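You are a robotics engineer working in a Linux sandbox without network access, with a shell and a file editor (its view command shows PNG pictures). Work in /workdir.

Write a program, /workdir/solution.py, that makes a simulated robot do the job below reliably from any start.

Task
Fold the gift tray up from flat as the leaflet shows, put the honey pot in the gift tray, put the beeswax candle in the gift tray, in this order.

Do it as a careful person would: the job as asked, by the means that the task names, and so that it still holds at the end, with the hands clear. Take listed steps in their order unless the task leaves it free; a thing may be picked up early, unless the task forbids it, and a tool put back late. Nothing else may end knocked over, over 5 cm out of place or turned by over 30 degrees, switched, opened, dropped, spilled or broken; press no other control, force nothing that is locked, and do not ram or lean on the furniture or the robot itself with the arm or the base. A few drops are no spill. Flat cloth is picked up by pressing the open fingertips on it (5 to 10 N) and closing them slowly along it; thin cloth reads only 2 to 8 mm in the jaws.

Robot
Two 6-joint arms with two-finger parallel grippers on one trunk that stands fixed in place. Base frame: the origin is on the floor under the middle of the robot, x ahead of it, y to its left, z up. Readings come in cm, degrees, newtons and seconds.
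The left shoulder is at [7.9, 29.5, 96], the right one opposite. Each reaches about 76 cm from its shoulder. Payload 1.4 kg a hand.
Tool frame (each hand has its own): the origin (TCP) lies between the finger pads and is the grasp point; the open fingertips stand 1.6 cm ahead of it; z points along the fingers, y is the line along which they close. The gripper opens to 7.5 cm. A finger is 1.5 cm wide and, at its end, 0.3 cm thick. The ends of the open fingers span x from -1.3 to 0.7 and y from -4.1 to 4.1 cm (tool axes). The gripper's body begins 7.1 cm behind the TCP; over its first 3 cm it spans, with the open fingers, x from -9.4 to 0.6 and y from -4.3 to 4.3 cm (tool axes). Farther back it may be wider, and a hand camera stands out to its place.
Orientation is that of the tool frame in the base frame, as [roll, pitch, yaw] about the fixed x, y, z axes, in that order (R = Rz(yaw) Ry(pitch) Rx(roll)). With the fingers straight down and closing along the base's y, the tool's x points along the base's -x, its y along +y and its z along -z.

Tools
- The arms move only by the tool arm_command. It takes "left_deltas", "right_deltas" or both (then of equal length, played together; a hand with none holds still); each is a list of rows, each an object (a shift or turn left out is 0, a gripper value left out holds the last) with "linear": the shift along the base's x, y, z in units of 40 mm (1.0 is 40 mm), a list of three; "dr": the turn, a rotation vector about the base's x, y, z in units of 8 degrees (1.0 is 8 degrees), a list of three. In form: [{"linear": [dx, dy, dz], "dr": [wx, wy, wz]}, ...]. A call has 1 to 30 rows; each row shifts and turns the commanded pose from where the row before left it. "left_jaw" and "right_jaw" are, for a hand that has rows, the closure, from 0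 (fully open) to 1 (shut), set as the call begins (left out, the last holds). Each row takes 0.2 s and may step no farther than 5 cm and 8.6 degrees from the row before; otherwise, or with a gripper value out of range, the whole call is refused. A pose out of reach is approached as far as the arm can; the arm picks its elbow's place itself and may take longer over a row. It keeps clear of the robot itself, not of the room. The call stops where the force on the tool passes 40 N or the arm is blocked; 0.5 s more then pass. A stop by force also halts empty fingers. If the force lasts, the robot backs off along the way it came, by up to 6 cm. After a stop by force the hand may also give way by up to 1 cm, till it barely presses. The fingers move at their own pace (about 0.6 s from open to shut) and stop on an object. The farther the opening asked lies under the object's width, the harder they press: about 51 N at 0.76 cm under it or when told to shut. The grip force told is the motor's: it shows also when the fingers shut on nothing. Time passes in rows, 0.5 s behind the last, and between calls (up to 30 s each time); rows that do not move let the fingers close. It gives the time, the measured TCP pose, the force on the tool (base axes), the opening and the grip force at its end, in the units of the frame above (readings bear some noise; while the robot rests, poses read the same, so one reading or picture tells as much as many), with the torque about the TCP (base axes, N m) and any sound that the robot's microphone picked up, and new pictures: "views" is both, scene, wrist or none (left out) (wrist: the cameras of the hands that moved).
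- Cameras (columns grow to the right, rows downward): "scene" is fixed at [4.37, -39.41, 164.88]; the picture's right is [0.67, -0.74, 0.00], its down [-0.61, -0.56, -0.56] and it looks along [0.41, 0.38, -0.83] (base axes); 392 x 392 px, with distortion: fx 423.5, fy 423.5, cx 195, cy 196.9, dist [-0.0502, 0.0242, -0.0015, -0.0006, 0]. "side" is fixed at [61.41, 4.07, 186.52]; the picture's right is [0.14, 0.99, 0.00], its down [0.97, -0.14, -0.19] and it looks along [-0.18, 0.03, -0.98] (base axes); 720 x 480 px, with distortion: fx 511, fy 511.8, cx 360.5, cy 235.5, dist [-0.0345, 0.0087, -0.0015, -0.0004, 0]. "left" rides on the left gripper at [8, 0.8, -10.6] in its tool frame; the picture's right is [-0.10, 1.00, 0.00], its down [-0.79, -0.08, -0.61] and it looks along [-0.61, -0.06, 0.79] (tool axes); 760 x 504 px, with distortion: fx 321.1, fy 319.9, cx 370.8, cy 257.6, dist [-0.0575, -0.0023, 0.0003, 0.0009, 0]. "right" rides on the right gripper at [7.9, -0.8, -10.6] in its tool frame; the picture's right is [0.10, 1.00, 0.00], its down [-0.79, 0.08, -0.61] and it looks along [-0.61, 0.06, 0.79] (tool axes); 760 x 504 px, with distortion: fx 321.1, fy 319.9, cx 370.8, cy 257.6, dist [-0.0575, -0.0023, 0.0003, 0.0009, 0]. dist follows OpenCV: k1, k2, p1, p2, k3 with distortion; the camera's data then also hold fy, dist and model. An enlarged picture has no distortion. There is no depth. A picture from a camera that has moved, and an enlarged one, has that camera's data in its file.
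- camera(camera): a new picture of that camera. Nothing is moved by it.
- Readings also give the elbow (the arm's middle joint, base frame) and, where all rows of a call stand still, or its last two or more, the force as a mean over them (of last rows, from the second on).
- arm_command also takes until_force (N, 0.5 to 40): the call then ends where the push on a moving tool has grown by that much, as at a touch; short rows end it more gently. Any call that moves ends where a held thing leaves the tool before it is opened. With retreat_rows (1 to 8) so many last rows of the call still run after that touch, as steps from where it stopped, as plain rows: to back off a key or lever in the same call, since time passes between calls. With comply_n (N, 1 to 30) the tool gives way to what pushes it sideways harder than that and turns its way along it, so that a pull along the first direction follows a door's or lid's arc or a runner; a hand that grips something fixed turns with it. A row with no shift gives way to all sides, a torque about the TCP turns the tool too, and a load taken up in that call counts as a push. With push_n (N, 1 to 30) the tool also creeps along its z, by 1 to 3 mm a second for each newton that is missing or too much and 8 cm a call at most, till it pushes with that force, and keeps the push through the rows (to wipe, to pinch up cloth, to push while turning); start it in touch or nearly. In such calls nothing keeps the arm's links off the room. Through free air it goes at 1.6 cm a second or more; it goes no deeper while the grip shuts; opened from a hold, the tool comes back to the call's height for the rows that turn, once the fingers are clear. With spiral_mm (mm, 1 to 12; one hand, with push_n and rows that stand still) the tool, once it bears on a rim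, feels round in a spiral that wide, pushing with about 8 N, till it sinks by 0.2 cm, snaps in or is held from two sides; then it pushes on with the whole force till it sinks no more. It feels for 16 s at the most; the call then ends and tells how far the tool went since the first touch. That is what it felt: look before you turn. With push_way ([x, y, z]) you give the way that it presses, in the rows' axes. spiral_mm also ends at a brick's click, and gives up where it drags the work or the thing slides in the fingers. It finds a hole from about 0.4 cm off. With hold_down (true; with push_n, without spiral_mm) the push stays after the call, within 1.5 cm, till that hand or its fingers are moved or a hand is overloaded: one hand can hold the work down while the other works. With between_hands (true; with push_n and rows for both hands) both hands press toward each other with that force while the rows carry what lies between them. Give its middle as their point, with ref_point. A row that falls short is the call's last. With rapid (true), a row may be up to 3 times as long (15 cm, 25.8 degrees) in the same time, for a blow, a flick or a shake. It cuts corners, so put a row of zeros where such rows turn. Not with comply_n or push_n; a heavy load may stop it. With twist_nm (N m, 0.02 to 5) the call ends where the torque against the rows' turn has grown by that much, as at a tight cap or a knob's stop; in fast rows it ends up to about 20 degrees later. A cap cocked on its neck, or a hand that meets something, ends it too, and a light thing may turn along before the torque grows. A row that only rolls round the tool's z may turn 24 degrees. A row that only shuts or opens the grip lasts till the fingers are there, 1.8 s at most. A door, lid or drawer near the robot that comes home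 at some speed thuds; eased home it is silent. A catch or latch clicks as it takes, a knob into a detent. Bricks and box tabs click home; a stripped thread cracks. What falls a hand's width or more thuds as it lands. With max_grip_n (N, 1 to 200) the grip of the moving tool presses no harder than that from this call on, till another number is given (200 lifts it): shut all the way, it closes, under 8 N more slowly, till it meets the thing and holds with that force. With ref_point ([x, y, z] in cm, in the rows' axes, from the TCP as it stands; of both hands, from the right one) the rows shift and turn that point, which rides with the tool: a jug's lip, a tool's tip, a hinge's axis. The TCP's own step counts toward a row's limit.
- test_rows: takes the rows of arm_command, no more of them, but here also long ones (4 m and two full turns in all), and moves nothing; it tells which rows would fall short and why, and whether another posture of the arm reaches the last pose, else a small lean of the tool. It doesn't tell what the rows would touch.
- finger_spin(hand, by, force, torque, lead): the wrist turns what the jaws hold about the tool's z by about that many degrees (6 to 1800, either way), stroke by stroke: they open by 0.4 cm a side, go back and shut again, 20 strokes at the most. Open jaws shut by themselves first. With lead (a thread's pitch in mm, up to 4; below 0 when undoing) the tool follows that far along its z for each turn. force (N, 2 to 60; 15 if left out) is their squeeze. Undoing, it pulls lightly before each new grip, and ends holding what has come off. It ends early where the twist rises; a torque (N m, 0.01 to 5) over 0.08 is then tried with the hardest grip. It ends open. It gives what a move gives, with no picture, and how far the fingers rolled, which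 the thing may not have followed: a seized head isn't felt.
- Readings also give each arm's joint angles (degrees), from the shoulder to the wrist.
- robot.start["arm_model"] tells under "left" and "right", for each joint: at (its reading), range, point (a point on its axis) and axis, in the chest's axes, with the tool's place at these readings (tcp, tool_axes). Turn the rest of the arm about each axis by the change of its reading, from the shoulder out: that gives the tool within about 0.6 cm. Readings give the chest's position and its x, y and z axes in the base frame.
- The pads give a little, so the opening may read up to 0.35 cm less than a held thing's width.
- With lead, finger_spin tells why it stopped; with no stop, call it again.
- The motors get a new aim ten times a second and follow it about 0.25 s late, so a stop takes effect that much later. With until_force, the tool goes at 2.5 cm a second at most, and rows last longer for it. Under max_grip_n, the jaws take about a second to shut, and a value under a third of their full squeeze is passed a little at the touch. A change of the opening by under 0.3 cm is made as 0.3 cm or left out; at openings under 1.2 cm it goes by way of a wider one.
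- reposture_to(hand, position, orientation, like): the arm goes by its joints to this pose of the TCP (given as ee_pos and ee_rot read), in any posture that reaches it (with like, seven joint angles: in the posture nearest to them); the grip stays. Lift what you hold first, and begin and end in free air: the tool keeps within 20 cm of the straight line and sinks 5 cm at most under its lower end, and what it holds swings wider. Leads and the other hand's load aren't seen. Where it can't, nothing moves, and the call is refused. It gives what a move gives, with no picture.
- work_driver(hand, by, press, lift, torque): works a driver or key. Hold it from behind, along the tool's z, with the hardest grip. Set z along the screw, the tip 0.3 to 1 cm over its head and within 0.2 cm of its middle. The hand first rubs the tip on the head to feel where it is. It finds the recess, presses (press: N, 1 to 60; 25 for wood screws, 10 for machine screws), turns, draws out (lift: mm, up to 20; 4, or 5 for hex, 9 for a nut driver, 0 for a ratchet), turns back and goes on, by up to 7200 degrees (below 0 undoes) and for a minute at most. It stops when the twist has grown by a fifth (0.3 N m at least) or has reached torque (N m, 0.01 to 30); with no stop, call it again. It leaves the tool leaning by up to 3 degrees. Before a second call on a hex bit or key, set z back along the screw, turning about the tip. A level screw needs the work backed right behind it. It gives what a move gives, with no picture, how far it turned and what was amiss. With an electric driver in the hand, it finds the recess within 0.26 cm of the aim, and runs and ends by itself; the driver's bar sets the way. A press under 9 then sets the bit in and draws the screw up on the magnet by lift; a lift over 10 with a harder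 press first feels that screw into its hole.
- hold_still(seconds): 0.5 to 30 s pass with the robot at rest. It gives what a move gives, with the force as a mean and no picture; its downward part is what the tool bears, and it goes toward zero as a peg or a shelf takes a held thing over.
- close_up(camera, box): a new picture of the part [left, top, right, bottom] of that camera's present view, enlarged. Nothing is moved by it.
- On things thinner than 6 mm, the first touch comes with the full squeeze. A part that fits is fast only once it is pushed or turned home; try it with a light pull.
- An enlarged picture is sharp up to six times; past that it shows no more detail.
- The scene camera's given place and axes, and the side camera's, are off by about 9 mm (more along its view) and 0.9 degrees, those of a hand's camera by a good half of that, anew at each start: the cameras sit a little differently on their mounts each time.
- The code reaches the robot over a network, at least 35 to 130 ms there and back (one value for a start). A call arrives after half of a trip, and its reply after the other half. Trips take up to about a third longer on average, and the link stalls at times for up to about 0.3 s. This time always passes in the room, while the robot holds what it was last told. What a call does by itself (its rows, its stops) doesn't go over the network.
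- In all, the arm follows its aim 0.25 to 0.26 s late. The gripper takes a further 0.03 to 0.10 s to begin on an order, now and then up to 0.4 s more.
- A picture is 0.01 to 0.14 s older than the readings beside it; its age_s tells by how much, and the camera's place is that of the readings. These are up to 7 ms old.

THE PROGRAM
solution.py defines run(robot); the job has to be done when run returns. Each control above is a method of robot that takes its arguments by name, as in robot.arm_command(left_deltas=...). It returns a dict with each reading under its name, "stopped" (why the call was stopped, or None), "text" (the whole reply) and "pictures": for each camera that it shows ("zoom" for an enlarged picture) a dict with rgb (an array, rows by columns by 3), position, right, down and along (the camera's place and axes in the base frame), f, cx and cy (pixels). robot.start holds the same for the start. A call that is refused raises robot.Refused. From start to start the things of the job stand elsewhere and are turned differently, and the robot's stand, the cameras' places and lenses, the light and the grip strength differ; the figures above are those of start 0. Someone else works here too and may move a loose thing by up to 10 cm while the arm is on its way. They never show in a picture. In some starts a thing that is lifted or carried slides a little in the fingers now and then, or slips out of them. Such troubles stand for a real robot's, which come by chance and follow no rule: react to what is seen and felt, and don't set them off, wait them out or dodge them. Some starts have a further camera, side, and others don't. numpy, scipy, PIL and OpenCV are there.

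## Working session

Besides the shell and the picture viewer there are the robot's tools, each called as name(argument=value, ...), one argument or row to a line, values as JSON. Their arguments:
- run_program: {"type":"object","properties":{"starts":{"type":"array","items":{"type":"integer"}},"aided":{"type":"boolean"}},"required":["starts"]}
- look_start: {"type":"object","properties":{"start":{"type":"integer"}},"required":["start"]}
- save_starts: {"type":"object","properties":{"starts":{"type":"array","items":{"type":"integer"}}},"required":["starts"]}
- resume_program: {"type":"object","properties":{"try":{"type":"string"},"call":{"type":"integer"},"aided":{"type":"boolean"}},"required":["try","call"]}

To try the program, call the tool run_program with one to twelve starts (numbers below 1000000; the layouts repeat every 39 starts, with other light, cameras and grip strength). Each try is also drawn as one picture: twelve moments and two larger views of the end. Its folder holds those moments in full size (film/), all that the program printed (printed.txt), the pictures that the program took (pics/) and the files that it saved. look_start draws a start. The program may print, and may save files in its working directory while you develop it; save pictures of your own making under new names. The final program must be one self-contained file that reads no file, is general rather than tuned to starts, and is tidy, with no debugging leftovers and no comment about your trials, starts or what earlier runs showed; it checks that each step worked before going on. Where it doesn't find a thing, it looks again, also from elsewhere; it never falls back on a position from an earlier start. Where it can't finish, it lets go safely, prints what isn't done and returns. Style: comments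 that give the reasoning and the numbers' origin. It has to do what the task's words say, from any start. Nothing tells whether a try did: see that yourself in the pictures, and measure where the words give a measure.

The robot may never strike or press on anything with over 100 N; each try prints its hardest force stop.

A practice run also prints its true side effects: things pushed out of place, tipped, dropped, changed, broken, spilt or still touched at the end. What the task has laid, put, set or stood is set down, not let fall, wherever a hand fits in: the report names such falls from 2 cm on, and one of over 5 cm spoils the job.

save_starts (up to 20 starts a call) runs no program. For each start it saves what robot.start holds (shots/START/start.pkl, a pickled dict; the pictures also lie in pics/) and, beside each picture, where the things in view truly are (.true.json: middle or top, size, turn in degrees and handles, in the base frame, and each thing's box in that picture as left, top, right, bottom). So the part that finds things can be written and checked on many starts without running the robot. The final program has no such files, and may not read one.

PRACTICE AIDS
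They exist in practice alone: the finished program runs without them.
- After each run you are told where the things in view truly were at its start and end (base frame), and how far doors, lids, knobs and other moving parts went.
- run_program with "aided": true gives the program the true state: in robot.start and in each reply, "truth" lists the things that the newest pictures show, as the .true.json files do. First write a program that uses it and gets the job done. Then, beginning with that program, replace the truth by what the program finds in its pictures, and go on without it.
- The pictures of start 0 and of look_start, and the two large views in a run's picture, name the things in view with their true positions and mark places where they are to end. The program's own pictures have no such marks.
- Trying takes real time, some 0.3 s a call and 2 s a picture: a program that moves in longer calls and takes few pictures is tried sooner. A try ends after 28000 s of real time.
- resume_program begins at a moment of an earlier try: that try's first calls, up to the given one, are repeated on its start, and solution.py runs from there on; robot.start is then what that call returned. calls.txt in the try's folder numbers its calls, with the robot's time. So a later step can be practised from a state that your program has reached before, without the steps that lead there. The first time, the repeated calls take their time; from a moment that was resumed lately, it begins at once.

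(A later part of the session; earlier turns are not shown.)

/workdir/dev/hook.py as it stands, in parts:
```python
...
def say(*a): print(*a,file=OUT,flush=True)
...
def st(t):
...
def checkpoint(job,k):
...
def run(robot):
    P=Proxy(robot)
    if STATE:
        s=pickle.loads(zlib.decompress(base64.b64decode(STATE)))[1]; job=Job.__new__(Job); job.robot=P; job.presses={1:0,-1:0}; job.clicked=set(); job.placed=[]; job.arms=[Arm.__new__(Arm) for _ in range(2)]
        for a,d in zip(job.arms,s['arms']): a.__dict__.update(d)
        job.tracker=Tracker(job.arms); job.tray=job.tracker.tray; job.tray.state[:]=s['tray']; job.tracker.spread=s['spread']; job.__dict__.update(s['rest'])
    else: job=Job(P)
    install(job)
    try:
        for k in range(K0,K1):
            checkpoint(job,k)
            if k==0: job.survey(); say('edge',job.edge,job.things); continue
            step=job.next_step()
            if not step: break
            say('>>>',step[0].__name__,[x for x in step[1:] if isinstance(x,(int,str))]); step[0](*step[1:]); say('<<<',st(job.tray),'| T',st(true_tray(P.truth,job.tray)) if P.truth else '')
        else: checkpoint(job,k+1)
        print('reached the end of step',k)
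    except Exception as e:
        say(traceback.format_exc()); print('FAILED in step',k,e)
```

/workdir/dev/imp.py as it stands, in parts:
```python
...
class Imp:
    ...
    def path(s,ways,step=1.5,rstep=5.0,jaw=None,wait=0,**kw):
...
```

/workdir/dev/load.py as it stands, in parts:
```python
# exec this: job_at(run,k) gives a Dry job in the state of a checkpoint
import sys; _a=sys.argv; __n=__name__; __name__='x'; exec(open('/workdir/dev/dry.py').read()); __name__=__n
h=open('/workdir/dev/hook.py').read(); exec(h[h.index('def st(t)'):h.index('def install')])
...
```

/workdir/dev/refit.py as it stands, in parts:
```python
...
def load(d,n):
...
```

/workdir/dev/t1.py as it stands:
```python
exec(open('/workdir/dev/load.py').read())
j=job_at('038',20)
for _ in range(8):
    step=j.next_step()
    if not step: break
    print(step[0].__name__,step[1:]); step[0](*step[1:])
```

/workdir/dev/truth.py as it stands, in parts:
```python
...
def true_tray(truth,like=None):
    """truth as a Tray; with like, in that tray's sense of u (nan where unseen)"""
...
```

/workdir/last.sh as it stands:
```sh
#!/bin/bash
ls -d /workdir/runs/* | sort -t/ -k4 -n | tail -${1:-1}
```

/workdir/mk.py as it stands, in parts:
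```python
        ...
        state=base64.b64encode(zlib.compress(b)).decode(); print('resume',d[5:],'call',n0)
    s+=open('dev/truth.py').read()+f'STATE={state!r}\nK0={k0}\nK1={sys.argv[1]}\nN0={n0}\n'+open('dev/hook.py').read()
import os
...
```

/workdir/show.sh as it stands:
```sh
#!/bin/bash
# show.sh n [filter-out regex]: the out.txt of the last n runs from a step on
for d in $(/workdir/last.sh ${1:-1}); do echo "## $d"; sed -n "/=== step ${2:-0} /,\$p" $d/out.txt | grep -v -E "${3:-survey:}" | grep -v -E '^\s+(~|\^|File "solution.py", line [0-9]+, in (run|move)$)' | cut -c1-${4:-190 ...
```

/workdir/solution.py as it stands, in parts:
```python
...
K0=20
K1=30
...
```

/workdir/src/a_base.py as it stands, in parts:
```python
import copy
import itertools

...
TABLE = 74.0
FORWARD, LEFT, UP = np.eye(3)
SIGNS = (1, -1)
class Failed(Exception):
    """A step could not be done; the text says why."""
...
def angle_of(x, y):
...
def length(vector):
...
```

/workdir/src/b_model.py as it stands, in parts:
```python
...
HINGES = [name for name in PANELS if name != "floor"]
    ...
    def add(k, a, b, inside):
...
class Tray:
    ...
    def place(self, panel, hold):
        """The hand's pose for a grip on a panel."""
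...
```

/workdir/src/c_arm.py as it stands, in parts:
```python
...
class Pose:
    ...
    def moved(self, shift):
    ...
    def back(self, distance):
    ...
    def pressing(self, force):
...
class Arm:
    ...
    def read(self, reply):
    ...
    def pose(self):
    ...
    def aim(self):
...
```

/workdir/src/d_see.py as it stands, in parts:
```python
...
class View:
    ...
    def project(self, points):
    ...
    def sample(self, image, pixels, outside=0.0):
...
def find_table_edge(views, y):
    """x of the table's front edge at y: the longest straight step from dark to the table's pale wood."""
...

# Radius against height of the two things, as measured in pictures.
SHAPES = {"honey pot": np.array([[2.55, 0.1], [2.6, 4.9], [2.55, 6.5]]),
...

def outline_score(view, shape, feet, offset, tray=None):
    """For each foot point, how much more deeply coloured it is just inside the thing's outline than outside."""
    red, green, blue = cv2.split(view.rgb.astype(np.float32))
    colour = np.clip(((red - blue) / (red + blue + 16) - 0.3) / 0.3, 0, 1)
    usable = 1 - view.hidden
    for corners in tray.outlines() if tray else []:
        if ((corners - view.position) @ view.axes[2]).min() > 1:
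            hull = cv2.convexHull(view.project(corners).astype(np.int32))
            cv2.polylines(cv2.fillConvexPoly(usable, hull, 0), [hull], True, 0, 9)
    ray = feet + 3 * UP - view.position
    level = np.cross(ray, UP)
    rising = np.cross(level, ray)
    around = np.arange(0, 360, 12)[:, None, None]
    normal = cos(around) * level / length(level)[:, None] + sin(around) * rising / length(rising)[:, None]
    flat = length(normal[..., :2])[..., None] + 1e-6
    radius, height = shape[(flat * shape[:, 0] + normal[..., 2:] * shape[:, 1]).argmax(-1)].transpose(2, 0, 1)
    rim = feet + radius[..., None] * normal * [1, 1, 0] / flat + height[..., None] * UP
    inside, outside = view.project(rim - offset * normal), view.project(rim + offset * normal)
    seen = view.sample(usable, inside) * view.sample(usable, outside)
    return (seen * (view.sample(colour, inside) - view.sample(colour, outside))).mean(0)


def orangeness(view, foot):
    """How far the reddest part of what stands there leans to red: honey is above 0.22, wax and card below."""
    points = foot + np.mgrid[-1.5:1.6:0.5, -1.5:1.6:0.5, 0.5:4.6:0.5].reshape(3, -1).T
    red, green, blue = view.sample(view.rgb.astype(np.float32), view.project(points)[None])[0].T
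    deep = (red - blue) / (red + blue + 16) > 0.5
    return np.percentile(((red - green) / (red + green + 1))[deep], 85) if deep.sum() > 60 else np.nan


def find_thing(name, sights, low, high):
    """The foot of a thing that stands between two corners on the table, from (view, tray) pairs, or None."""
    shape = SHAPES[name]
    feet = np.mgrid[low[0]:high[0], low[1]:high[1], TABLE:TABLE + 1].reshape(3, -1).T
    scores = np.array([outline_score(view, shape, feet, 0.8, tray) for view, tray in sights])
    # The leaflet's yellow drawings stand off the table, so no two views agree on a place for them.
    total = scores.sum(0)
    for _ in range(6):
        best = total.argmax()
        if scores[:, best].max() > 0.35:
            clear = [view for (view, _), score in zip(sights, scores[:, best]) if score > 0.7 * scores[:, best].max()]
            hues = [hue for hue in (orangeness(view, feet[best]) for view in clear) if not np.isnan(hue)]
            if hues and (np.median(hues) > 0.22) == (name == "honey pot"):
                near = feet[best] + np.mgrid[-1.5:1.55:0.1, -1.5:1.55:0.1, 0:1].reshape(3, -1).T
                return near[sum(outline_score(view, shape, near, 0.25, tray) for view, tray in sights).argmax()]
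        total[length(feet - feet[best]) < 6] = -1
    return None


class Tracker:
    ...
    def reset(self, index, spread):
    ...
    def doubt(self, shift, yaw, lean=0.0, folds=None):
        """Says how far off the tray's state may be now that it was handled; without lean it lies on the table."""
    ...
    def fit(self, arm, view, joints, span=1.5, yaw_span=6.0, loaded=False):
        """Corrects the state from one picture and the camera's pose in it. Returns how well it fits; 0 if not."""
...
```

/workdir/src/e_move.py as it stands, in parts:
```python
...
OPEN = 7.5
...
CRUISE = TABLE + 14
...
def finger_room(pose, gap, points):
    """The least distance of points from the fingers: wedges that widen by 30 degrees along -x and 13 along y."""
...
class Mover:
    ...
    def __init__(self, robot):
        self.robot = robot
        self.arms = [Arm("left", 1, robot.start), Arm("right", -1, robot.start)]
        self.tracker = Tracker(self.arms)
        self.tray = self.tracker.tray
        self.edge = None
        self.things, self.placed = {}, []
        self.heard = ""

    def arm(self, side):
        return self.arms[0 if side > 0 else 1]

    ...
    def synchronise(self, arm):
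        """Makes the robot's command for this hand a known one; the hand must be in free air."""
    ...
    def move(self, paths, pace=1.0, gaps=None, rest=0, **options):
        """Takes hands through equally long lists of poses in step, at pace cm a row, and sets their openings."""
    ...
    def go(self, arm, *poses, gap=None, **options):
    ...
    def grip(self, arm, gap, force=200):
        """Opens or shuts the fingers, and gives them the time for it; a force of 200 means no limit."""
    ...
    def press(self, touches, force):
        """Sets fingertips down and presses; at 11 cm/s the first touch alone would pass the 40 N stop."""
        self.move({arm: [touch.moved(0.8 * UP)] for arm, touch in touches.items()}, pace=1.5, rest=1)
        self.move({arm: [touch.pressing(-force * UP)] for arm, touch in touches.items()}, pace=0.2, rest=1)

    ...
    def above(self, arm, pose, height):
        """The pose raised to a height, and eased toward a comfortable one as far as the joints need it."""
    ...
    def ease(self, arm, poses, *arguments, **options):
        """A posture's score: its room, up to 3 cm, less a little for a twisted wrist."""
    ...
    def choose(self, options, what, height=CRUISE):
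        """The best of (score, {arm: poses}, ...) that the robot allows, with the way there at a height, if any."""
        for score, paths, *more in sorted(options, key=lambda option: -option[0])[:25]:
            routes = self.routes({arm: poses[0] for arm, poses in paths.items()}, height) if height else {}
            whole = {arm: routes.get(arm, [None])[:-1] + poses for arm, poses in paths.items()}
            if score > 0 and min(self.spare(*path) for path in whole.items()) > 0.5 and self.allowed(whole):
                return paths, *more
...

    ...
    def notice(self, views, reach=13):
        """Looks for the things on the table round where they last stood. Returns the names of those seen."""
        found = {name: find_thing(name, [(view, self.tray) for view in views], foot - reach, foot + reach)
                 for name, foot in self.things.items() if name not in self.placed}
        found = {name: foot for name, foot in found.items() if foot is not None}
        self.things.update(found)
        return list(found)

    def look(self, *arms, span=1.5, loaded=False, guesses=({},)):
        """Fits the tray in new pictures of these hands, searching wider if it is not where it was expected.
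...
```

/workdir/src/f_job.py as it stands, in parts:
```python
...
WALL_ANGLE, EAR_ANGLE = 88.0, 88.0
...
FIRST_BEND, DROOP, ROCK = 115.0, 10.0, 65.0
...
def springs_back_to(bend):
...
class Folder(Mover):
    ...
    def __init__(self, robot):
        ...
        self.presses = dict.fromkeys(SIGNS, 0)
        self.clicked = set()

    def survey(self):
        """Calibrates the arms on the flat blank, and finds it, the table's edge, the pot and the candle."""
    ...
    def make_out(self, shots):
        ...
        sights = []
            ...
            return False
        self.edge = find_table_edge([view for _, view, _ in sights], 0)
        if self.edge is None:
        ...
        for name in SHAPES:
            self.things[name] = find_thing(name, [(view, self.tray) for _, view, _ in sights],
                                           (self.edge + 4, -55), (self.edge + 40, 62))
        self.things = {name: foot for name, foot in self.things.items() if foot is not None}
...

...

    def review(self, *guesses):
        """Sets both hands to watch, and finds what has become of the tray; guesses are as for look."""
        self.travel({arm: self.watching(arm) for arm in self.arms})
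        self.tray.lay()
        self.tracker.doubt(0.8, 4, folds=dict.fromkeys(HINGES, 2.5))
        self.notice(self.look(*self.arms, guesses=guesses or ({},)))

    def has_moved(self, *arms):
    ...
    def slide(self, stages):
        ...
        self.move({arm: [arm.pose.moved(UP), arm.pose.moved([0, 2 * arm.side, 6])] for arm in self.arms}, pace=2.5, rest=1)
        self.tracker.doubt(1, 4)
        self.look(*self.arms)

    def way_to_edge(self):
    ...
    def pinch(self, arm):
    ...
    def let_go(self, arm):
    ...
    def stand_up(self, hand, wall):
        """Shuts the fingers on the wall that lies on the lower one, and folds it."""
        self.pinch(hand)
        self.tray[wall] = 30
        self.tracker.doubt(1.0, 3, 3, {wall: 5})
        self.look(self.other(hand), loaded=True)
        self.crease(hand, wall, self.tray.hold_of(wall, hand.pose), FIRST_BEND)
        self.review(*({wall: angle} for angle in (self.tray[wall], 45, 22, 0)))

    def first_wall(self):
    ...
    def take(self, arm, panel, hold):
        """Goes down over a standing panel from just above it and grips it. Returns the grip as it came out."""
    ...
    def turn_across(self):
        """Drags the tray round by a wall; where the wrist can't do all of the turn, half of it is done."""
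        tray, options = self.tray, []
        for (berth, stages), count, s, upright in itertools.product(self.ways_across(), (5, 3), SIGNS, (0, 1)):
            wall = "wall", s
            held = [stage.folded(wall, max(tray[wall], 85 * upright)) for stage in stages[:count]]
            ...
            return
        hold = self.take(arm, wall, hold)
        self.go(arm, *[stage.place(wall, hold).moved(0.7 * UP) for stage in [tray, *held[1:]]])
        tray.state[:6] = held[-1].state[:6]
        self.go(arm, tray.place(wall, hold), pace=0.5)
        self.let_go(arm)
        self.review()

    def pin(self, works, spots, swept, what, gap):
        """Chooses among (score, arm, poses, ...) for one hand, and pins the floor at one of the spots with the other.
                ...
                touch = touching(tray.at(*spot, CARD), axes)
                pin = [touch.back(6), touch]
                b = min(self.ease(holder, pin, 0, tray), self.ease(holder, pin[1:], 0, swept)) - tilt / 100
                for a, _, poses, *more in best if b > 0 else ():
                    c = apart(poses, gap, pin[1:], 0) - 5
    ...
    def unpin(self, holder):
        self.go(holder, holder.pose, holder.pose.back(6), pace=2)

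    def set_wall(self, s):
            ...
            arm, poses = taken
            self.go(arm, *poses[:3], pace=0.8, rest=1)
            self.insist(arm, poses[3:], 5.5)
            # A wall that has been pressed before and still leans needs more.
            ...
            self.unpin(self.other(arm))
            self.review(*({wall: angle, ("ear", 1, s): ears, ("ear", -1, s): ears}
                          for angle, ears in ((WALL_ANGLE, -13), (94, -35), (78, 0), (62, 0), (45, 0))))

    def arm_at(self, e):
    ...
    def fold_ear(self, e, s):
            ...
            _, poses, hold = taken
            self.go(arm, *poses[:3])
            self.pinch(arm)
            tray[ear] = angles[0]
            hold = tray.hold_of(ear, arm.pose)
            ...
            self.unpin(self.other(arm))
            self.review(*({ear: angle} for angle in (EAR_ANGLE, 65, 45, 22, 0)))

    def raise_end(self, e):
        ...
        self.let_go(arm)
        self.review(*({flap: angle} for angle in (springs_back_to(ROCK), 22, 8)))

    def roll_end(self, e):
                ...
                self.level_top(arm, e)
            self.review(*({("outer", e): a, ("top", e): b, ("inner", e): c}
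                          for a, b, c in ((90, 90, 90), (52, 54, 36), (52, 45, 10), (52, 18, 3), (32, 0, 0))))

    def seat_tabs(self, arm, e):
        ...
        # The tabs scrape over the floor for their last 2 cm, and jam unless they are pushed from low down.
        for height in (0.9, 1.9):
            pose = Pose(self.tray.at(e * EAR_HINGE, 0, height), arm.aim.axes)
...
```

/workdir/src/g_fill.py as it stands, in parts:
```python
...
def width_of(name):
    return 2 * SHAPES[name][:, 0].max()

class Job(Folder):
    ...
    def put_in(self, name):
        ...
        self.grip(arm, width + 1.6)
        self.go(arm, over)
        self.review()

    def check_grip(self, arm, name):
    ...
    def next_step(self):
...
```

View /workdir/v.png

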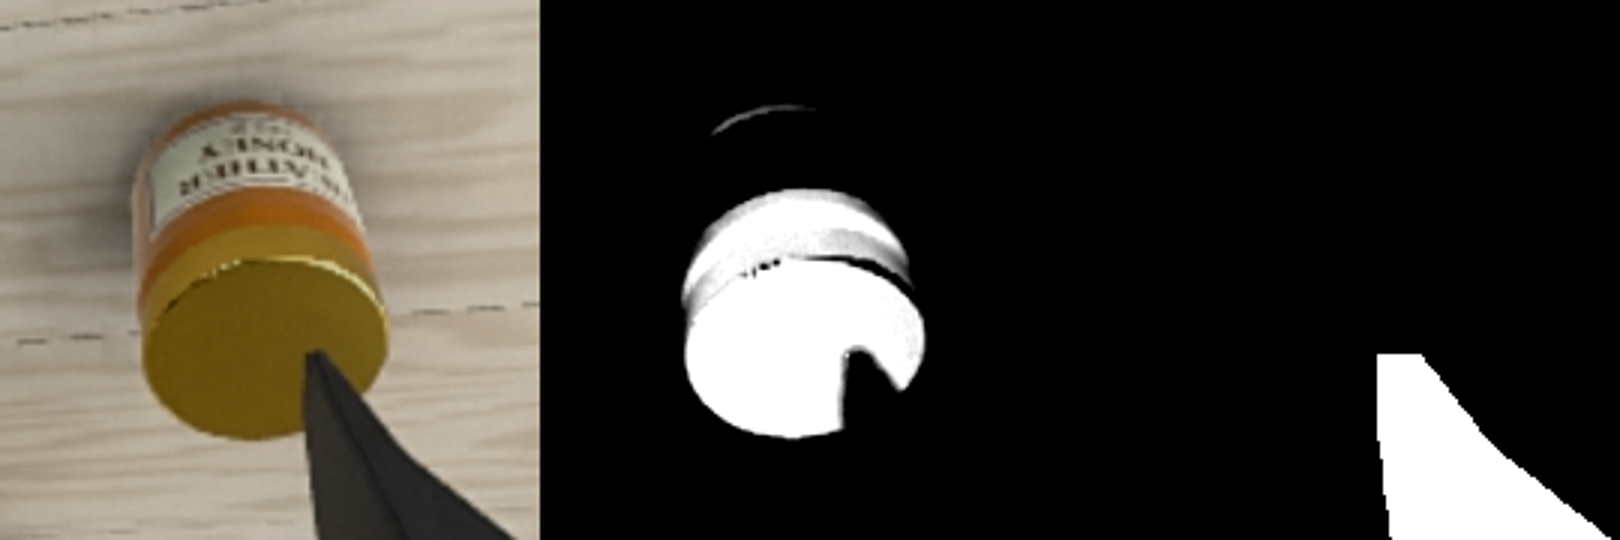

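```bash
cd /workdir && python3 - <<'E'
p='src/d_see.py'; s=open(p).read()
a=s.index("# Radius against height of the two things"); b=s.index("def outline_score")
s=s[:a]+'''# Radius against height of the two things, as measured in pictures. Where the pot turns its pale
# label to the camera, only the part above the label is coloured, so that is a second outline.
SHAPES = {"honey pot": np.array([[[2.55, 0.1], [2.6, 4.9], [2.55, 6.5]], [[2.6, 4.0], [2.6, 4.9], [2.55, 6.5]]]),
          "beeswax candle": np.array([[[2.2, 0.1], [2.3, 1.0], [2.15, 2.0], [1.8, 3.0], [1.25, 4.0], [0.5, 4.7]]])}


'''+s[b:]
s=s.replace("def outline_score(view, shape, feet, offset, tray=None):","def outline_score(view, shapes, feet, offset, tray=None):")
a=s.index("    radius, height = shape[("); b=s.index("def orangeness")
s=s[:a]+'''    scores = []
    for shape in shapes:
        radius, height = shape[(flat * shape[:, 0] + normal[..., 2:] * shape[:, 1]).argmax(-1)].transpose(2, 0, 1)
        rim = feet + radius[..., None] * normal * [1, 1, 0] / flat + height[..., None] * UP
        inside, outside = view.project(rim - offset * normal), view.project(rim + offset * normal)
        seen = view.sample(usable, inside) * view.sample(usable, outside)
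        scores.append((seen * (view.sample(colour, inside) - view.sample(colour, outside))).mean(0))
    return np.mean(scores, 0)


'''+s[b:]
open(p,'w').write(s)
p='src/g_fill.py'; s=open(p).read()
s=s.replace("SHAPES[name][:, 0].max()","SHAPES[name][..., 0].max()")
open(p,'w').write(s)
E
cat > dev/t3.py <<'E'
import sys; __n=__name__; __name__='x'; exec(open('/workdir/dev/refit.py').read())
rows=[]; seen=set()
for d in sorted(glob.glob('/workdir/runs/0[2-9]*')):
    if not os.path.exists(d+'/out.txt'): continue
    ck=sorted(glob.glob(d+'/state*.pkl'),key=lambda f:int(f.split('state')[-1][:-4]))
    if not ck: continue
    things=pickle.load(open(ck[0],'rb'))[1]['rest']['things'] or pickle.load(open(ck[min(1,len(ck)-1)],'rb'))[1]['rest']['things']
    if not things: continue
    for f in sorted(glob.glob(d+'/f???.pkl')):
        n=int(f[-7:-4]); T,arm,view,joints,a,k=load(d,n)
        key=hash(view.rgb.tobytes())
        if key in seen or n<9 and 'state0' in ck[0]: continue
        seen.add(key)
        if not T.fit(arm,view,joints,*a,**k): continue
        for name,foot in things.items():
            px=view.project(foot+3*UP); 
            if not(20<px[0]<740 and 20<px[1]<484): continue
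            feet=np.mgrid[foot[0]-13:foot[0]+13,foot[1]-13:foot[1]+13,74:75].reshape(3,-1).T
            sc=outline_score(view,SHAPES[name],feet,0.8,T.tray); b=sc.argmax()
            near = feet[b] + np.mgrid[-1.5:1.55:0.1, -1.5:1.55:0.1, 0:1].reshape(3, -1).T
            fine=outline_score(view,SHAPES[name],near,0.25,T.tray); p=near[fine.argmax()]
            el=angle_of(length((foot-view.position)[:2]),view.position[2]-77)
            rows.append((name[0]=='h',el,length(foot-view.position),sc[b],fine.max(),*(p-foot)[:2],orangeness(view,p),int(d.split('/')[-1][:3]),n))
np.save('/tmp/t3.npy',rows); R=np.array(rows)
for h in (1,0):
    for lo,hi in((0,20),(20,27),(27,35),(35,45),(45,90)):
        r=R[(R[:,0]==h)&(R[:,1]>=lo)&(R[:,1]<hi)]; g=r[r[:,3]>0.35]
        if len(g): print(h,lo,hi,len(r),len(g),'score',np.percentile(g[:,3],[0,20,50]),'fine',np.percentile(g[:,4],[0,20,50]),'err',np.percentile(np.hypot(g[:,5],g[:,6]),[50,80,95,100]),'hue',np.nanpercentile(g[:,7],[0,10,50,100]))
E
time python3 dev/t3.py
```

```text
1 0 20 50 23 score [0.37 0.52 0.61] fine [0.19 0.26 0.27] err [ 2.69  3.61  5.01 15.21] hue [0.28 0.28 0.29 0.3 ]
1 20 27 63 39 score [0.44 0.47 0.49] fine [0.21 0.23 0.24] err [3.77 5.26 6.36 6.42] hue [0.27 0.28 0.29 0.31]
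1 27 35 5 2 score [0.38 0.39 0.4 ] fine [0.26 0.26 0.26] err [4.27 4.31 4.33 4.33] hue [0.27 0.27 0.27 0.28]
1 35 45 11 11 score [0.58 0.58 0.59] fine [0.57 0.58 0.59] err [0.63 0.63 0.77 0.91] hue [0.25 0.26 0.26 0.26]
1 45 90 40 40 score [0.58 0.6  0.62] fine [0.51 0.54 0.56] err [0.63 0.74 1.   1.02] hue [0.22 0.25 0.25 0.26]
0 0 20 76 60 score [0.4  0.69 0.97] fine [0.29 0.51 0.7 ] err [ 0.84  4.72 11.62 12.37] hue [0.13 0.14 0.14 0.17]
0 20 27 23 15 score [0.4  0.52 0.86] fine [0.46 0.53 0.75] err [0.36 0.54 0.87 1.2 ] hue [0.13 0.14 0.14 0.18]
0 27 35 48 41 score [0.57 1.   1.  ] fine [0.47 0.81 0.83] err [0.5  0.64 0.85 1.12] hue [0.13 0.13 0.13 0.16]
0 35 45 6 5 score [0.6  0.9  0.99] fine [0.69 0.71 0.79] err [0.22 0.32 0.63 0.73] hue [0.15 0.15 0.16 0.16]
0 45 90 59 59 score [0.98 0.99 1.  ] fine [0.72 0.93 0.95] err [0.22 0.32 0.5  0.51] hue [0.15 0.15 0.15 0.16]
real	0m47.335s
user	1m0.304s
sys	0m0.589s
```

```bash
cd /workdir && python3 - <<'E'
def sub(p,*pairs):
    s=open(p).read()
    for a,b in pairs:
        assert s.count(a)==1,(p,a,s.count(a))
        s=s.replace(a,b)
    open(p,'w').write(s)
sub('src/a_base.py',("import copy\n","import collections\nimport copy\n"))
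sub('src/d_see.py',("honey is above 0.22, wax and card below","honey is above 0.2, wax and card below"),
 ("def find_thing(name, sights, low, high):\n    \"\"\"The foot of a thing that stands between two corners on the table, from (view, tray) pairs, or None.\"\"\"",
  "def find_thing(name, views, tray, low, high):\n    \"\"\"The foot of a thing that stands between two corners on the table, or None.\"\"\""),
 ("feet, 0.8, tray) for view, tray in sights])","feet, 0.8, tray) for view in views])"),
 ("clear = [view for (view, _), score in zip(sights, scores[:, best])","clear = [view for view, score in zip(views, scores[:, best])"),
 ("(np.median(hues) > 0.22)","(np.median(hues) > 0.2)"),
 ("near, 0.25, tray) for view, tray in sights)","near, 0.25, tray) for view in clear)"))
sub('src/e_move.py',('''        found = {name: find_thing(name, [(view, self.tray) for view in views], foot - reach, foot + reach)
                 for name, foot in self.things.items() if name not in self.placed}
        found = {name: foot for name, foot in found.items() if foot is not None}
        self.things.update(found)
        return list(found)
''','''        seen = []
        for name, foot in self.things.items():
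            # From lower than 37 degrees a picture says little about the distance.
            steep = [view for view in views if (view.position - foot)[2] > 0.6 * length(view.position - foot)]
            if steep and name not in self.placed:
                found = find_thing(name, steep, self.tray, foot - reach, np.minimum(foot + reach, [self.edge + 42, 99, 99]))
                if found is not None:
                    self.things[name] = found
                    seen.append(name)
        return seen
'''),
('''        self.move({arm: [touch.pressing(-force * UP)]''','''        if any(length(arm.pose.point - arm.aim.point) > 1.5 for arm in touches):
            raise Failed("a finger came down on something")
        self.move({arm: [touch.pressing(-force * UP)]'''),
('''        for score, paths, *more in sorted(options, key=lambda option: -option[0])[:25]:''',
'''        for score, paths, *more in sorted(options, key=lambda option: -option[0] * self.dice.uniform(1, self.variety))[:25]:'''),
('''        self.heard = ""
''','''        self.heard = ""
        # After a step has gone wrong, its postures' scores are shaken by up to this factor, so that another is tried.
        self.variety, self.dice = 1.0, np.random.default_rng(0)
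'''))
sub('src/f_job.py',
('''            self.things[name] = find_thing(name, [(view, self.tray) for _, view, _ in sights],
                                           (self.edge + 4, -55), (self.edge + 40, 62))''','''            self.things[name] = find_thing(name, views, self.tray, (self.edge + 4, -55), (self.edge + 40, 62))'''),
('''        self.edge = find_table_edge([view for _, view, _ in sights], 0)''','''        views = [view for _, view, _ in sights]
        self.edge = find_table_edge(views, 0)'''),
('''        self.clicked = set()
''','''        self.clicked = set()
        self.outcomes = [{}]
'''),
('''    def review(self, *guesses):
        """Sets both hands to watch, and finds what has become of the tray; guesses are as for look."""
''','''    def expect(self, hinges, *outcomes):
        """Notes the angles that a step may leave these creases at, the intended ones first."""
        angles = [*outcomes, [self.tray[hinge] for hinge in hinges]]
        self.outcomes = [dict(zip(hinges, np.atleast_1d(outcome))) for outcome in angles]

    def review(self):
        """Sets both hands to watch, and finds what has become of the tray and where the things now stand."""
'''),
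('''        self.notice(self.look(*self.arms, guesses=guesses or ({},)))
''','''        for e in self.clicked:
            # A locked end holds its ears and the long walls square, and hides the edges that would show it.
            for hinge in [("wall", s) for s in SIGNS] + [("ear", e, s) for s in SIGNS]:
                self.tray[hinge] = 89
                self.tracker.reset(36 + HINGES.index(hinge), 0.5)
        views = self.look(*self.arms, guesses=self.outcomes)
        self.outcomes = [{}]
        self.notice(views)
        edge = find_table_edge(views, 0)
        if edge is not None and abs(edge - self.edge) < 1.5:
            self.edge = edge
'''),
('''        self.tracker.doubt(1, 4)
        self.look(*self.arms)
''',''),
('''        self.pinch(hand)
        self.tray[wall] = 30
''','''        self.expect([wall], springs_back_to(FIRST_BEND) - 5, 45, 22)
        self.pinch(hand)
        self.tray[wall] = 30
'''),
('''        self.review(*({wall: angle} for angle in (self.tray[wall], 45, 22, 0)))
''',''),
('''        self.go(arm, tray.place(wall, hold), pace=0.5)
        self.let_go(arm)
        self.review()
''','''        self.go(arm, tray.place(wall, hold), pace=0.5)
        self.let_go(arm)
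'''),
('''                pin = [touch.back(6), touch]
                b = min(self.ease(holder, pin, 0, tray), self.ease(holder, pin[1:], 0, swept)) - tilt / 100
''','''                pin = [touch.moved(7.5 * UP), touch]
                b = min(self.ease(holder, pin, 0, tray), self.ease(holder, pin[1:], 0, swept),
                        2 * finger_room(touch, 0, walls) - 0.5) - tilt / 100
'''),
('''        tray, options = self.tray, []
        for worker in self.arms:
''','''        tray, options, walls = self.tray, [], self.tray.rim("floor")
        for worker in self.arms:
'''),
("holder.pose.back(6), pace=2)","holder.pose.moved(7.5 * UP), pace=2)"),
('''            self.go(arm, *poses[:3], pace=0.8, rest=1)
''','''            self.expect([wall, ("ear", 1, s), ("ear", -1, s)], (WALL_ANGLE, -13, -13), (94, -35, -35), (78, 0, 0))
            self.go(arm, *poses[:3], pace=0.8, rest=1)
'''),
('''            self.review(*({wall: angle, ("ear", 1, s): ears, ("ear", -1, s): ears}
                          for angle, ears in ((WALL_ANGLE, -13), (94, -35), (78, 0), (62, 0), (45, 0))))
''',''),
('''            self.go(arm, *poses[:3])
            self.pinch(arm)
''','''            self.expect([ear], EAR_ANGLE, 65, 45, 22)
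            self.go(arm, *poses[:3])
            self.pinch(arm)
'''),
('''            self.review(*({ear: angle} for angle in (EAR_ANGLE, 65, 45, 22, 0)))
''',''),
('''        self.take(arm, wall, hold)
        pivot, axis''','''        self.expect([flap], springs_back_to(ROCK) - 5, 20)
        self.take(arm, wall, hold)
        pivot, axis'''),
('''        self.review(*({flap: angle} for angle in (springs_back_to(ROCK), 22, 8)))
''',''),
('''            self.heard = ""
''','''            self.heard = ""
            self.expect([("outer", e), ("top", e), ("inner", e)], (90, 90, 90), (52, 54, 58), (52, 54, 30), (52, 30, 5))
'''),
('''            self.review(*({("outer", e): a, ("top", e): b, ("inner", e): c}
                          for a, b, c in ((90, 90, 90), (52, 54, 36), (52, 45, 10), (52, 18, 3), (32, 0, 0))))
''',''),
("for height in (0.9, 1.9):","for height in (0.9, 1.9, 1.4):"))
sub('src/g_fill.py',('''        self.go(arm, over)
        self.review()
''','''        self.go(arm, over)
'''))
s=open('src/g_fill.py').read()
s+='''
    def back_off(self):
        """Opens what the fingers hold and takes both hands up and out of the work."""
        for arm in self.arms:
            if 0.08 < arm.gap < OPEN - 0.3:
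                self.grip(arm, min(arm.gap + 2.0, OPEN))
        for arm in self.arms:
            if arm.pose.point[2] < CRUISE - 2:
                out = arm.pose.back(3)
                self.go(arm, arm.pose, *[self.above(arm, out, height) for height in (TABLE, TABLE + 9, CRUISE)])
            self.synchronise(arm)

    def attempt(self, action, *arguments):
        """Does one step, gets clear if it goes wrong, and looks at what has come of it. Tells whether all went well."""
        went_well = True
        try:
            action(*arguments)
        except Failed as failure:
            print(f"{action.__name__}: {failure}")
            went_well = False
            self.back_off()
        if self.edge is not None:
            self.review()
        return went_well

    def work(self):
        tries, failures = collections.Counter(), collections.Counter()
        while step := self.next_step():
            name = (step[0].__name__, *(part for part in step[1:] if isinstance(part, (int, str))))
            tries[name] += 1
            if tries[name] > (12 if step[0] == self.slide else 6):
                raise Failed(f"{name[0]} did not succeed")
            self.variety = 1 + 0.5 * failures[name]
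            failures[name] += not self.attempt(*step)


def run(robot):
    job = Job(robot)
    try:
        job.work()
        print("The tray is folded, with the honey pot and the beeswax candle in it.")
    except Failed as failure:
        left = ["folding the tray"] * (not all(map(job.locked, SIGNS))) + [f"putting the {name} in" for name in SHAPES if name not in job.placed]
        print(f"Stopped because {failure}. Not done: {', '.join(left)}.")
'''
open('src/g_fill.py','w').write(s)

s=open('dev/hook.py').read()
a=s.index("    try:\n        for k in range(K0,K1):")
s=s[:a]+'''    attempt0=Job.attempt; count=[K0]
    class Done(Exception): pass
    def attempt(self,action,*args):
        checkpoint(job,count[0])
        if count[0]>=K1: raise Done
        count[0]+=1; tag=[x for x in args if isinstance(x,(int,str))]; say('>>>',action.__name__,tag)
        def f(*a):
            try: action(*a)
            except Failed as e:
                w=[x for x in traceback.extract_tb(e.__traceback__) if x.name not in('f','move','go','nudge','grip')]
                say('FAILED',e,*[f'{x.name}:{x.lineno}' for x in w]); raise
        f.__name__=action.__name__
        r=attempt0(self,f,*args); say('<<<',st(job.tray),'| T',st(true_tray(P.truth,job.tray)) if P.truth else '','edge %.1f'%(job.edge or 0)); return r
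    Job.attempt=attempt
    try: job.work(); checkpoint(job,count[0]); print('finished after',count[0],'steps'); say('FINISHED')
    except Done: print('reached step',count[0])
    except Exception as e:
        say(traceback.format_exc()); print('GAVE UP in step',count[0]-1,e)
'''
s=s.replace("job=Job.__new__(Job); job.robot=P; job.presses={1:0,-1:0}; job.clicked=set(); job.placed=[];","job=Job(P);")
open('dev/hook.py','w').write(s)
s=open('dev/dry.py').read()
s=s.replace("                step[0](*step[1:])","                step[0](*step[1:]); j.review()").replace("SEED=0","SEED=0\ndef find_table_edge(*a): return None")
open('dev/dry.py','w').write(s)
s=open('dev/t1.py').read().replace("step[0](*step[1:])","step[0](*step[1:]); j.review()"); open('dev/t1.py','w').write(s)
E
python3 dev/t1.py && python3 mk.py 30 045 21
```

```text
(35.0,-0.1,0.0) y85.5 W86/86 E84/86/85/83 O30/3/2/32/1/2
roll_end (1,)
    roll an end 236 0.7 [] l [35.6  7.8 74.8] cam176 tilt0 way0 r [32.9 -3.6 74.7] cam176 tilt28 way45
roll_end (-1,)
    roll an end 184 0.9 [] r [34.4 -8.  74.8] cam176 tilt0 way0 l [33.5  3.9 74.6] cam-176 tilt28 way-45
put_in ('honey pot',)
    put the honey pot in the tray 374 3.0 [] l [35.2  3.4 76.6] cam80 tilt12 way-100 r [ 34.  -20.5 103.6] cam167 tilt32 way86
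put_in ('beeswax candle',)
    put the beeswax candle in the tray 385 2.4 [] r [34.8 -3.4 75.1] cam-100 tilt24 way80 l [ 34.   20.4 103.6] cam-167 tilt32 way-86
resume 045_start3 call 420
```

```bash
cd /workdir && sed -i 's/job=Job(P); job.arms=/job=Job.__new__(Job); job.robot=P; job.__dict__.update(presses={1:0,-1:0},clicked=set(),placed=[],variety=1.0,dice=np.random.default_rng(0),outcomes=[{}]); job.arms=/' dev/hook.py && grep -n "__new__" dev/hook.py | cut -c1-150 && python3 mk.py 30 045 21
```

```text
73:        s=pickle.loads(zlib.decompress(base64.b64decode(STATE)))[1]; job=Job.__new__(Job); job.robot=P; job.__dict__.update(presses={1:0,-1:0},clic
resume 045_start3 call 420
```

resume_program(
  try="045_start3",
  call=420,
  aided=true,
)

```text
start 3: the program ran to its end; ended at 676 s after 7 calls; force stops 0; side effects: gift tray is still touched; gift tray back is still touched; picture: runs/046_start3/film.png
truly, at the start (base frame, cm): gift tray middle [39.7, -2.0, 74.1], turned 68.0 degrees; honey pot middle [46.1, 36.5, 77.2], turned -99.0 degrees; gift tray inside top [39.3, -1.9, 74.3], turned 68.0 degrees; beeswax candle middle [44.3, -27.4, 76.7], turned -88.0 degrees; gift tray right back ear middle [36.1, 11.2, 74.1], turned to -0.0 degrees (shut 90.0, open 0.0); gift tray back wall middle [32.0, 1.0, 74.1], turned to -0.0 degrees (shut 90.0, open 0.0); gift tray right outer wall middle [43.9, 8.7, 74.1], turned to 0.0 degrees (shut 90.0, open 0.0); gift tray right wall top middle [45.0, 11.4, 74.1], turned to -0.0 degrees (shut 90.0, open 0.0); gift tray right inner wall middle [46.1, 14.2, 74.1], turned to -0.0 degrees (shut 90.0, open 0.0); gift tray right front ear middle [51.3, 5.1, 74.1], turned to -0.0 degrees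 (shut 90.0, open 0.0); gift tray left back ear middle [28.0, -9.2, 74.1], turned to 0.0 degrees (shut 90.0, open 0.0); gift tray front wall middle [47.4, -5.1, 74.1], turned to -0.0 degrees (shut 90.0, open 0.0); gift tray left outer wall middle [35.4, -12.7, 74.1], turned to 0.0 degrees (shut 90.0, open 0.0); gift tray left wall top middle [34.3, -15.5, 74.1], turned to -0.0 degrees (shut 90.0, open 0.0); gift tray left front ear middle [43.2, -15.2, 74.1], turned to -0.0 degrees (shut 90.0, open 0.0); gift tray left inner wall middle [33.2, -18.2, 74.1], turned to -0.0 degrees (shut 90.0, open 0.0)
truly, at the end (base frame, cm): gift tray middle [33.8, -0.5, 74.2], turned 85.0 degrees; honey pot middle [46.1, 36.5, 77.2], turned -99.0 degrees; gift tray inside top [33.4, -0.5, 74.3], turned 85.0 degrees; beeswax candle middle [44.3, -27.4, 76.7], turned -88.0 degrees; gift tray right back ear middle [31.3, 8.3, 76.8], turned to 89.5 degrees (shut 90.0, open 0.0); gift tray right inner wall middle [34.5, 7.6, 76.9], turned to 91.3 degrees (shut 90.0, open 0.0); gift tray back wall middle [28.0, 0.0, 76.8], turned to 88.1 degrees (shut 90.0, open 0.0); gift tray right outer wall middle [34.6, 8.3, 76.8], turned to 89.4 degrees (shut 90.0, open 0.0); gift tray right wall top middle [34.5, 8.0, 79.5], turned to 87.9 degrees (shut 90.0, open 0.0); gift tray right front ear middle [37.8, 7.7, 76.8], turned to 89.5 degrees (shut 90.0, open 0.0); gift tray left inner wall middle [32.3, -16.5, 78.8], turned to 1.2 degrees (shut 90.0, open 0.0); gift tray front wall middle [39.5, -1.0, 76.8], turned to 88.2 degrees (shut 90.0, open 0.0); gift tray left wall top middle [32.5, -14.1, 77.2], turned to 1.2 degrees (shut 90.0, open 0.0); gift tray left back ear middle [29.7, -9.0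, 76.8], turned to 82.2 degrees (shut 90.0, open 0.0); gift tray left outer wall middle [32.8, -11.6, 75.6], turned to 31.9 degrees (shut 90.0, open 0.0); gift tray left front ear middle [36.2, -9.5, 76.8], turned to 84.9 degrees (shut 90.0, open 0.0)
truly, parts that move: gift tray right back ear turns from 90 (shut) to 0 (open) degrees: -0 at the start, -0 to 90.3 on the way, 89.5 at the end; gift tray back wall turns from 90 (shut) to 0 (open) degrees: -0 at the start, -0 to 88.1 on the way, 88.1 at the end; gift tray right outer wall turns from 90 (shut) to 0 (open) degrees: 0 at the start, 0 to 90.5 on the way, 89.4 at the end; gift tray right wall top turns from 90 (shut) to 0 (open) degrees: -0 at the start, -0 to 99 on the way, 87.9 at the end; gift tray right inner wall turns from 90 (shut) to 0 (open) degrees: -0 at the start, -0 to 110.2 on the way, 91.3 at the end; gift tray right front ear turns from 90 (shut) to 0 (open) degrees: -0 at the start, -0 to 90.2 on the way, 89.5 at the end; gift tray left back ear turns from 90 (shut) to 0 (open) degrees: 0 at the start, 0 to 84.9 on the way, 82.2 at the end; gift tray front wall turns from 90 (shut) to 0 (open) degrees: -0 at the start, -0 to 88.2 on the way, 88.2 at the end
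roll_end: a move ended early (left hand out of reach, approached as far as the arm can)
GAVE UP in step 21 a move ended early (left hand out of reach, approached as far as the arm can)
```

```bash
cd /workdir && ./show.sh 1 21 'withdraw|review:|let_go|press:|pin:|insist|swing|take:|set_wall:|raise_end:|begin_al| fit[0-9]+ . BAD' 200
```

```text
## /workdir/runs/046_start3
=== step 21 call 420 t668
>>> roll_end [-1]
   choose roll an end 200 best 0.9 took 0.9 [] r cam176 tilt0 way0 l cam-176 tilt28 way-45
424 fit1 l ok 104/170 m2 (35.0,-0.0,0.0) y85.9 W80/86 E81/86/84/84 O90/88/88/32/2/2 | T (33.8,-0.5,0.0) y85.0 W88/88 E90/82/90/85 O89/88/91/32/1/1
424 fit2 r ok 131/165 m5 (35.0,-0.1,0.0) y85.8 W80/86 E81/86/84/84 O90/88/88/32/1/1
   !! 426 ["left hand out of reach, approached as far as the arm can=row 7 (row 7: the arm would meet the robot's body; short by 0.5 cm and 1.0 degrees)"]
   !! 427 ["left hand out of reach, approached as far as the arm can=row 2 (row 2: the arm would meet the robot's body; short by 1.3 cm and 1.0 degrees)"]
427 t676 back_off:1618 l 32.6,4.3,0.5 off 0.0,0.0,0.0 0° gap 0.0
Traceback (most recent call last):
  File "solution.py", line 1625, in attempt
    action(*arguments)
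  File "solution.py", line 1766, in f
    try: action(*a)
  File "solution.py", line 1472, in roll_end
    taken = self.pin(works, [(-e * u, v) for u in (4, 6) for v in (-2.5, 0, 2.5)], tray, "roll an end", 0)
  File "solution.py", line 1374, in pin
    self.press({holder: touch}, PIN_FORCE)
  File "solution.py", line 850, in press
    self.move({arm: [touch.pressing(-force * UP)] for arm, touch in touches.items()}, pace=0.2, rest=1)
<run_path>.Failed: a move ended early (left hand out of reach, approached as far as the arm can)

During handling of the above exception, another exception occurred:

Traceback (most recent call last):
  File "solution.py", line 1642, in work
    failures[name] += not self.attempt(*step)
  File "solution.py", line 1771, in attempt
    r=attempt0(self,f,*args); say('<<<',st(job.tray),'| T',st(true_tray(P.truth,job.tray)) if P.truth else '','edge %.1f'%(job.edge or 0)); return r
  File "solution.py", line 1629, in attempt
    self.back_off()
  File "solution.py", line 1618, in back_off
    self.go(arm, arm.pose, *[self.above(arm, out, height) for height in (TABLE, TABLE + 9, CRUISE)])
  File "solution.py", line 839, in go
    self.move({arm: list(poses)}, gaps=None if gap is None else {arm: gap}, **options)
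<run_path>.Failed: a move ended early (left hand out of reach, approached as far as the arm can)
```

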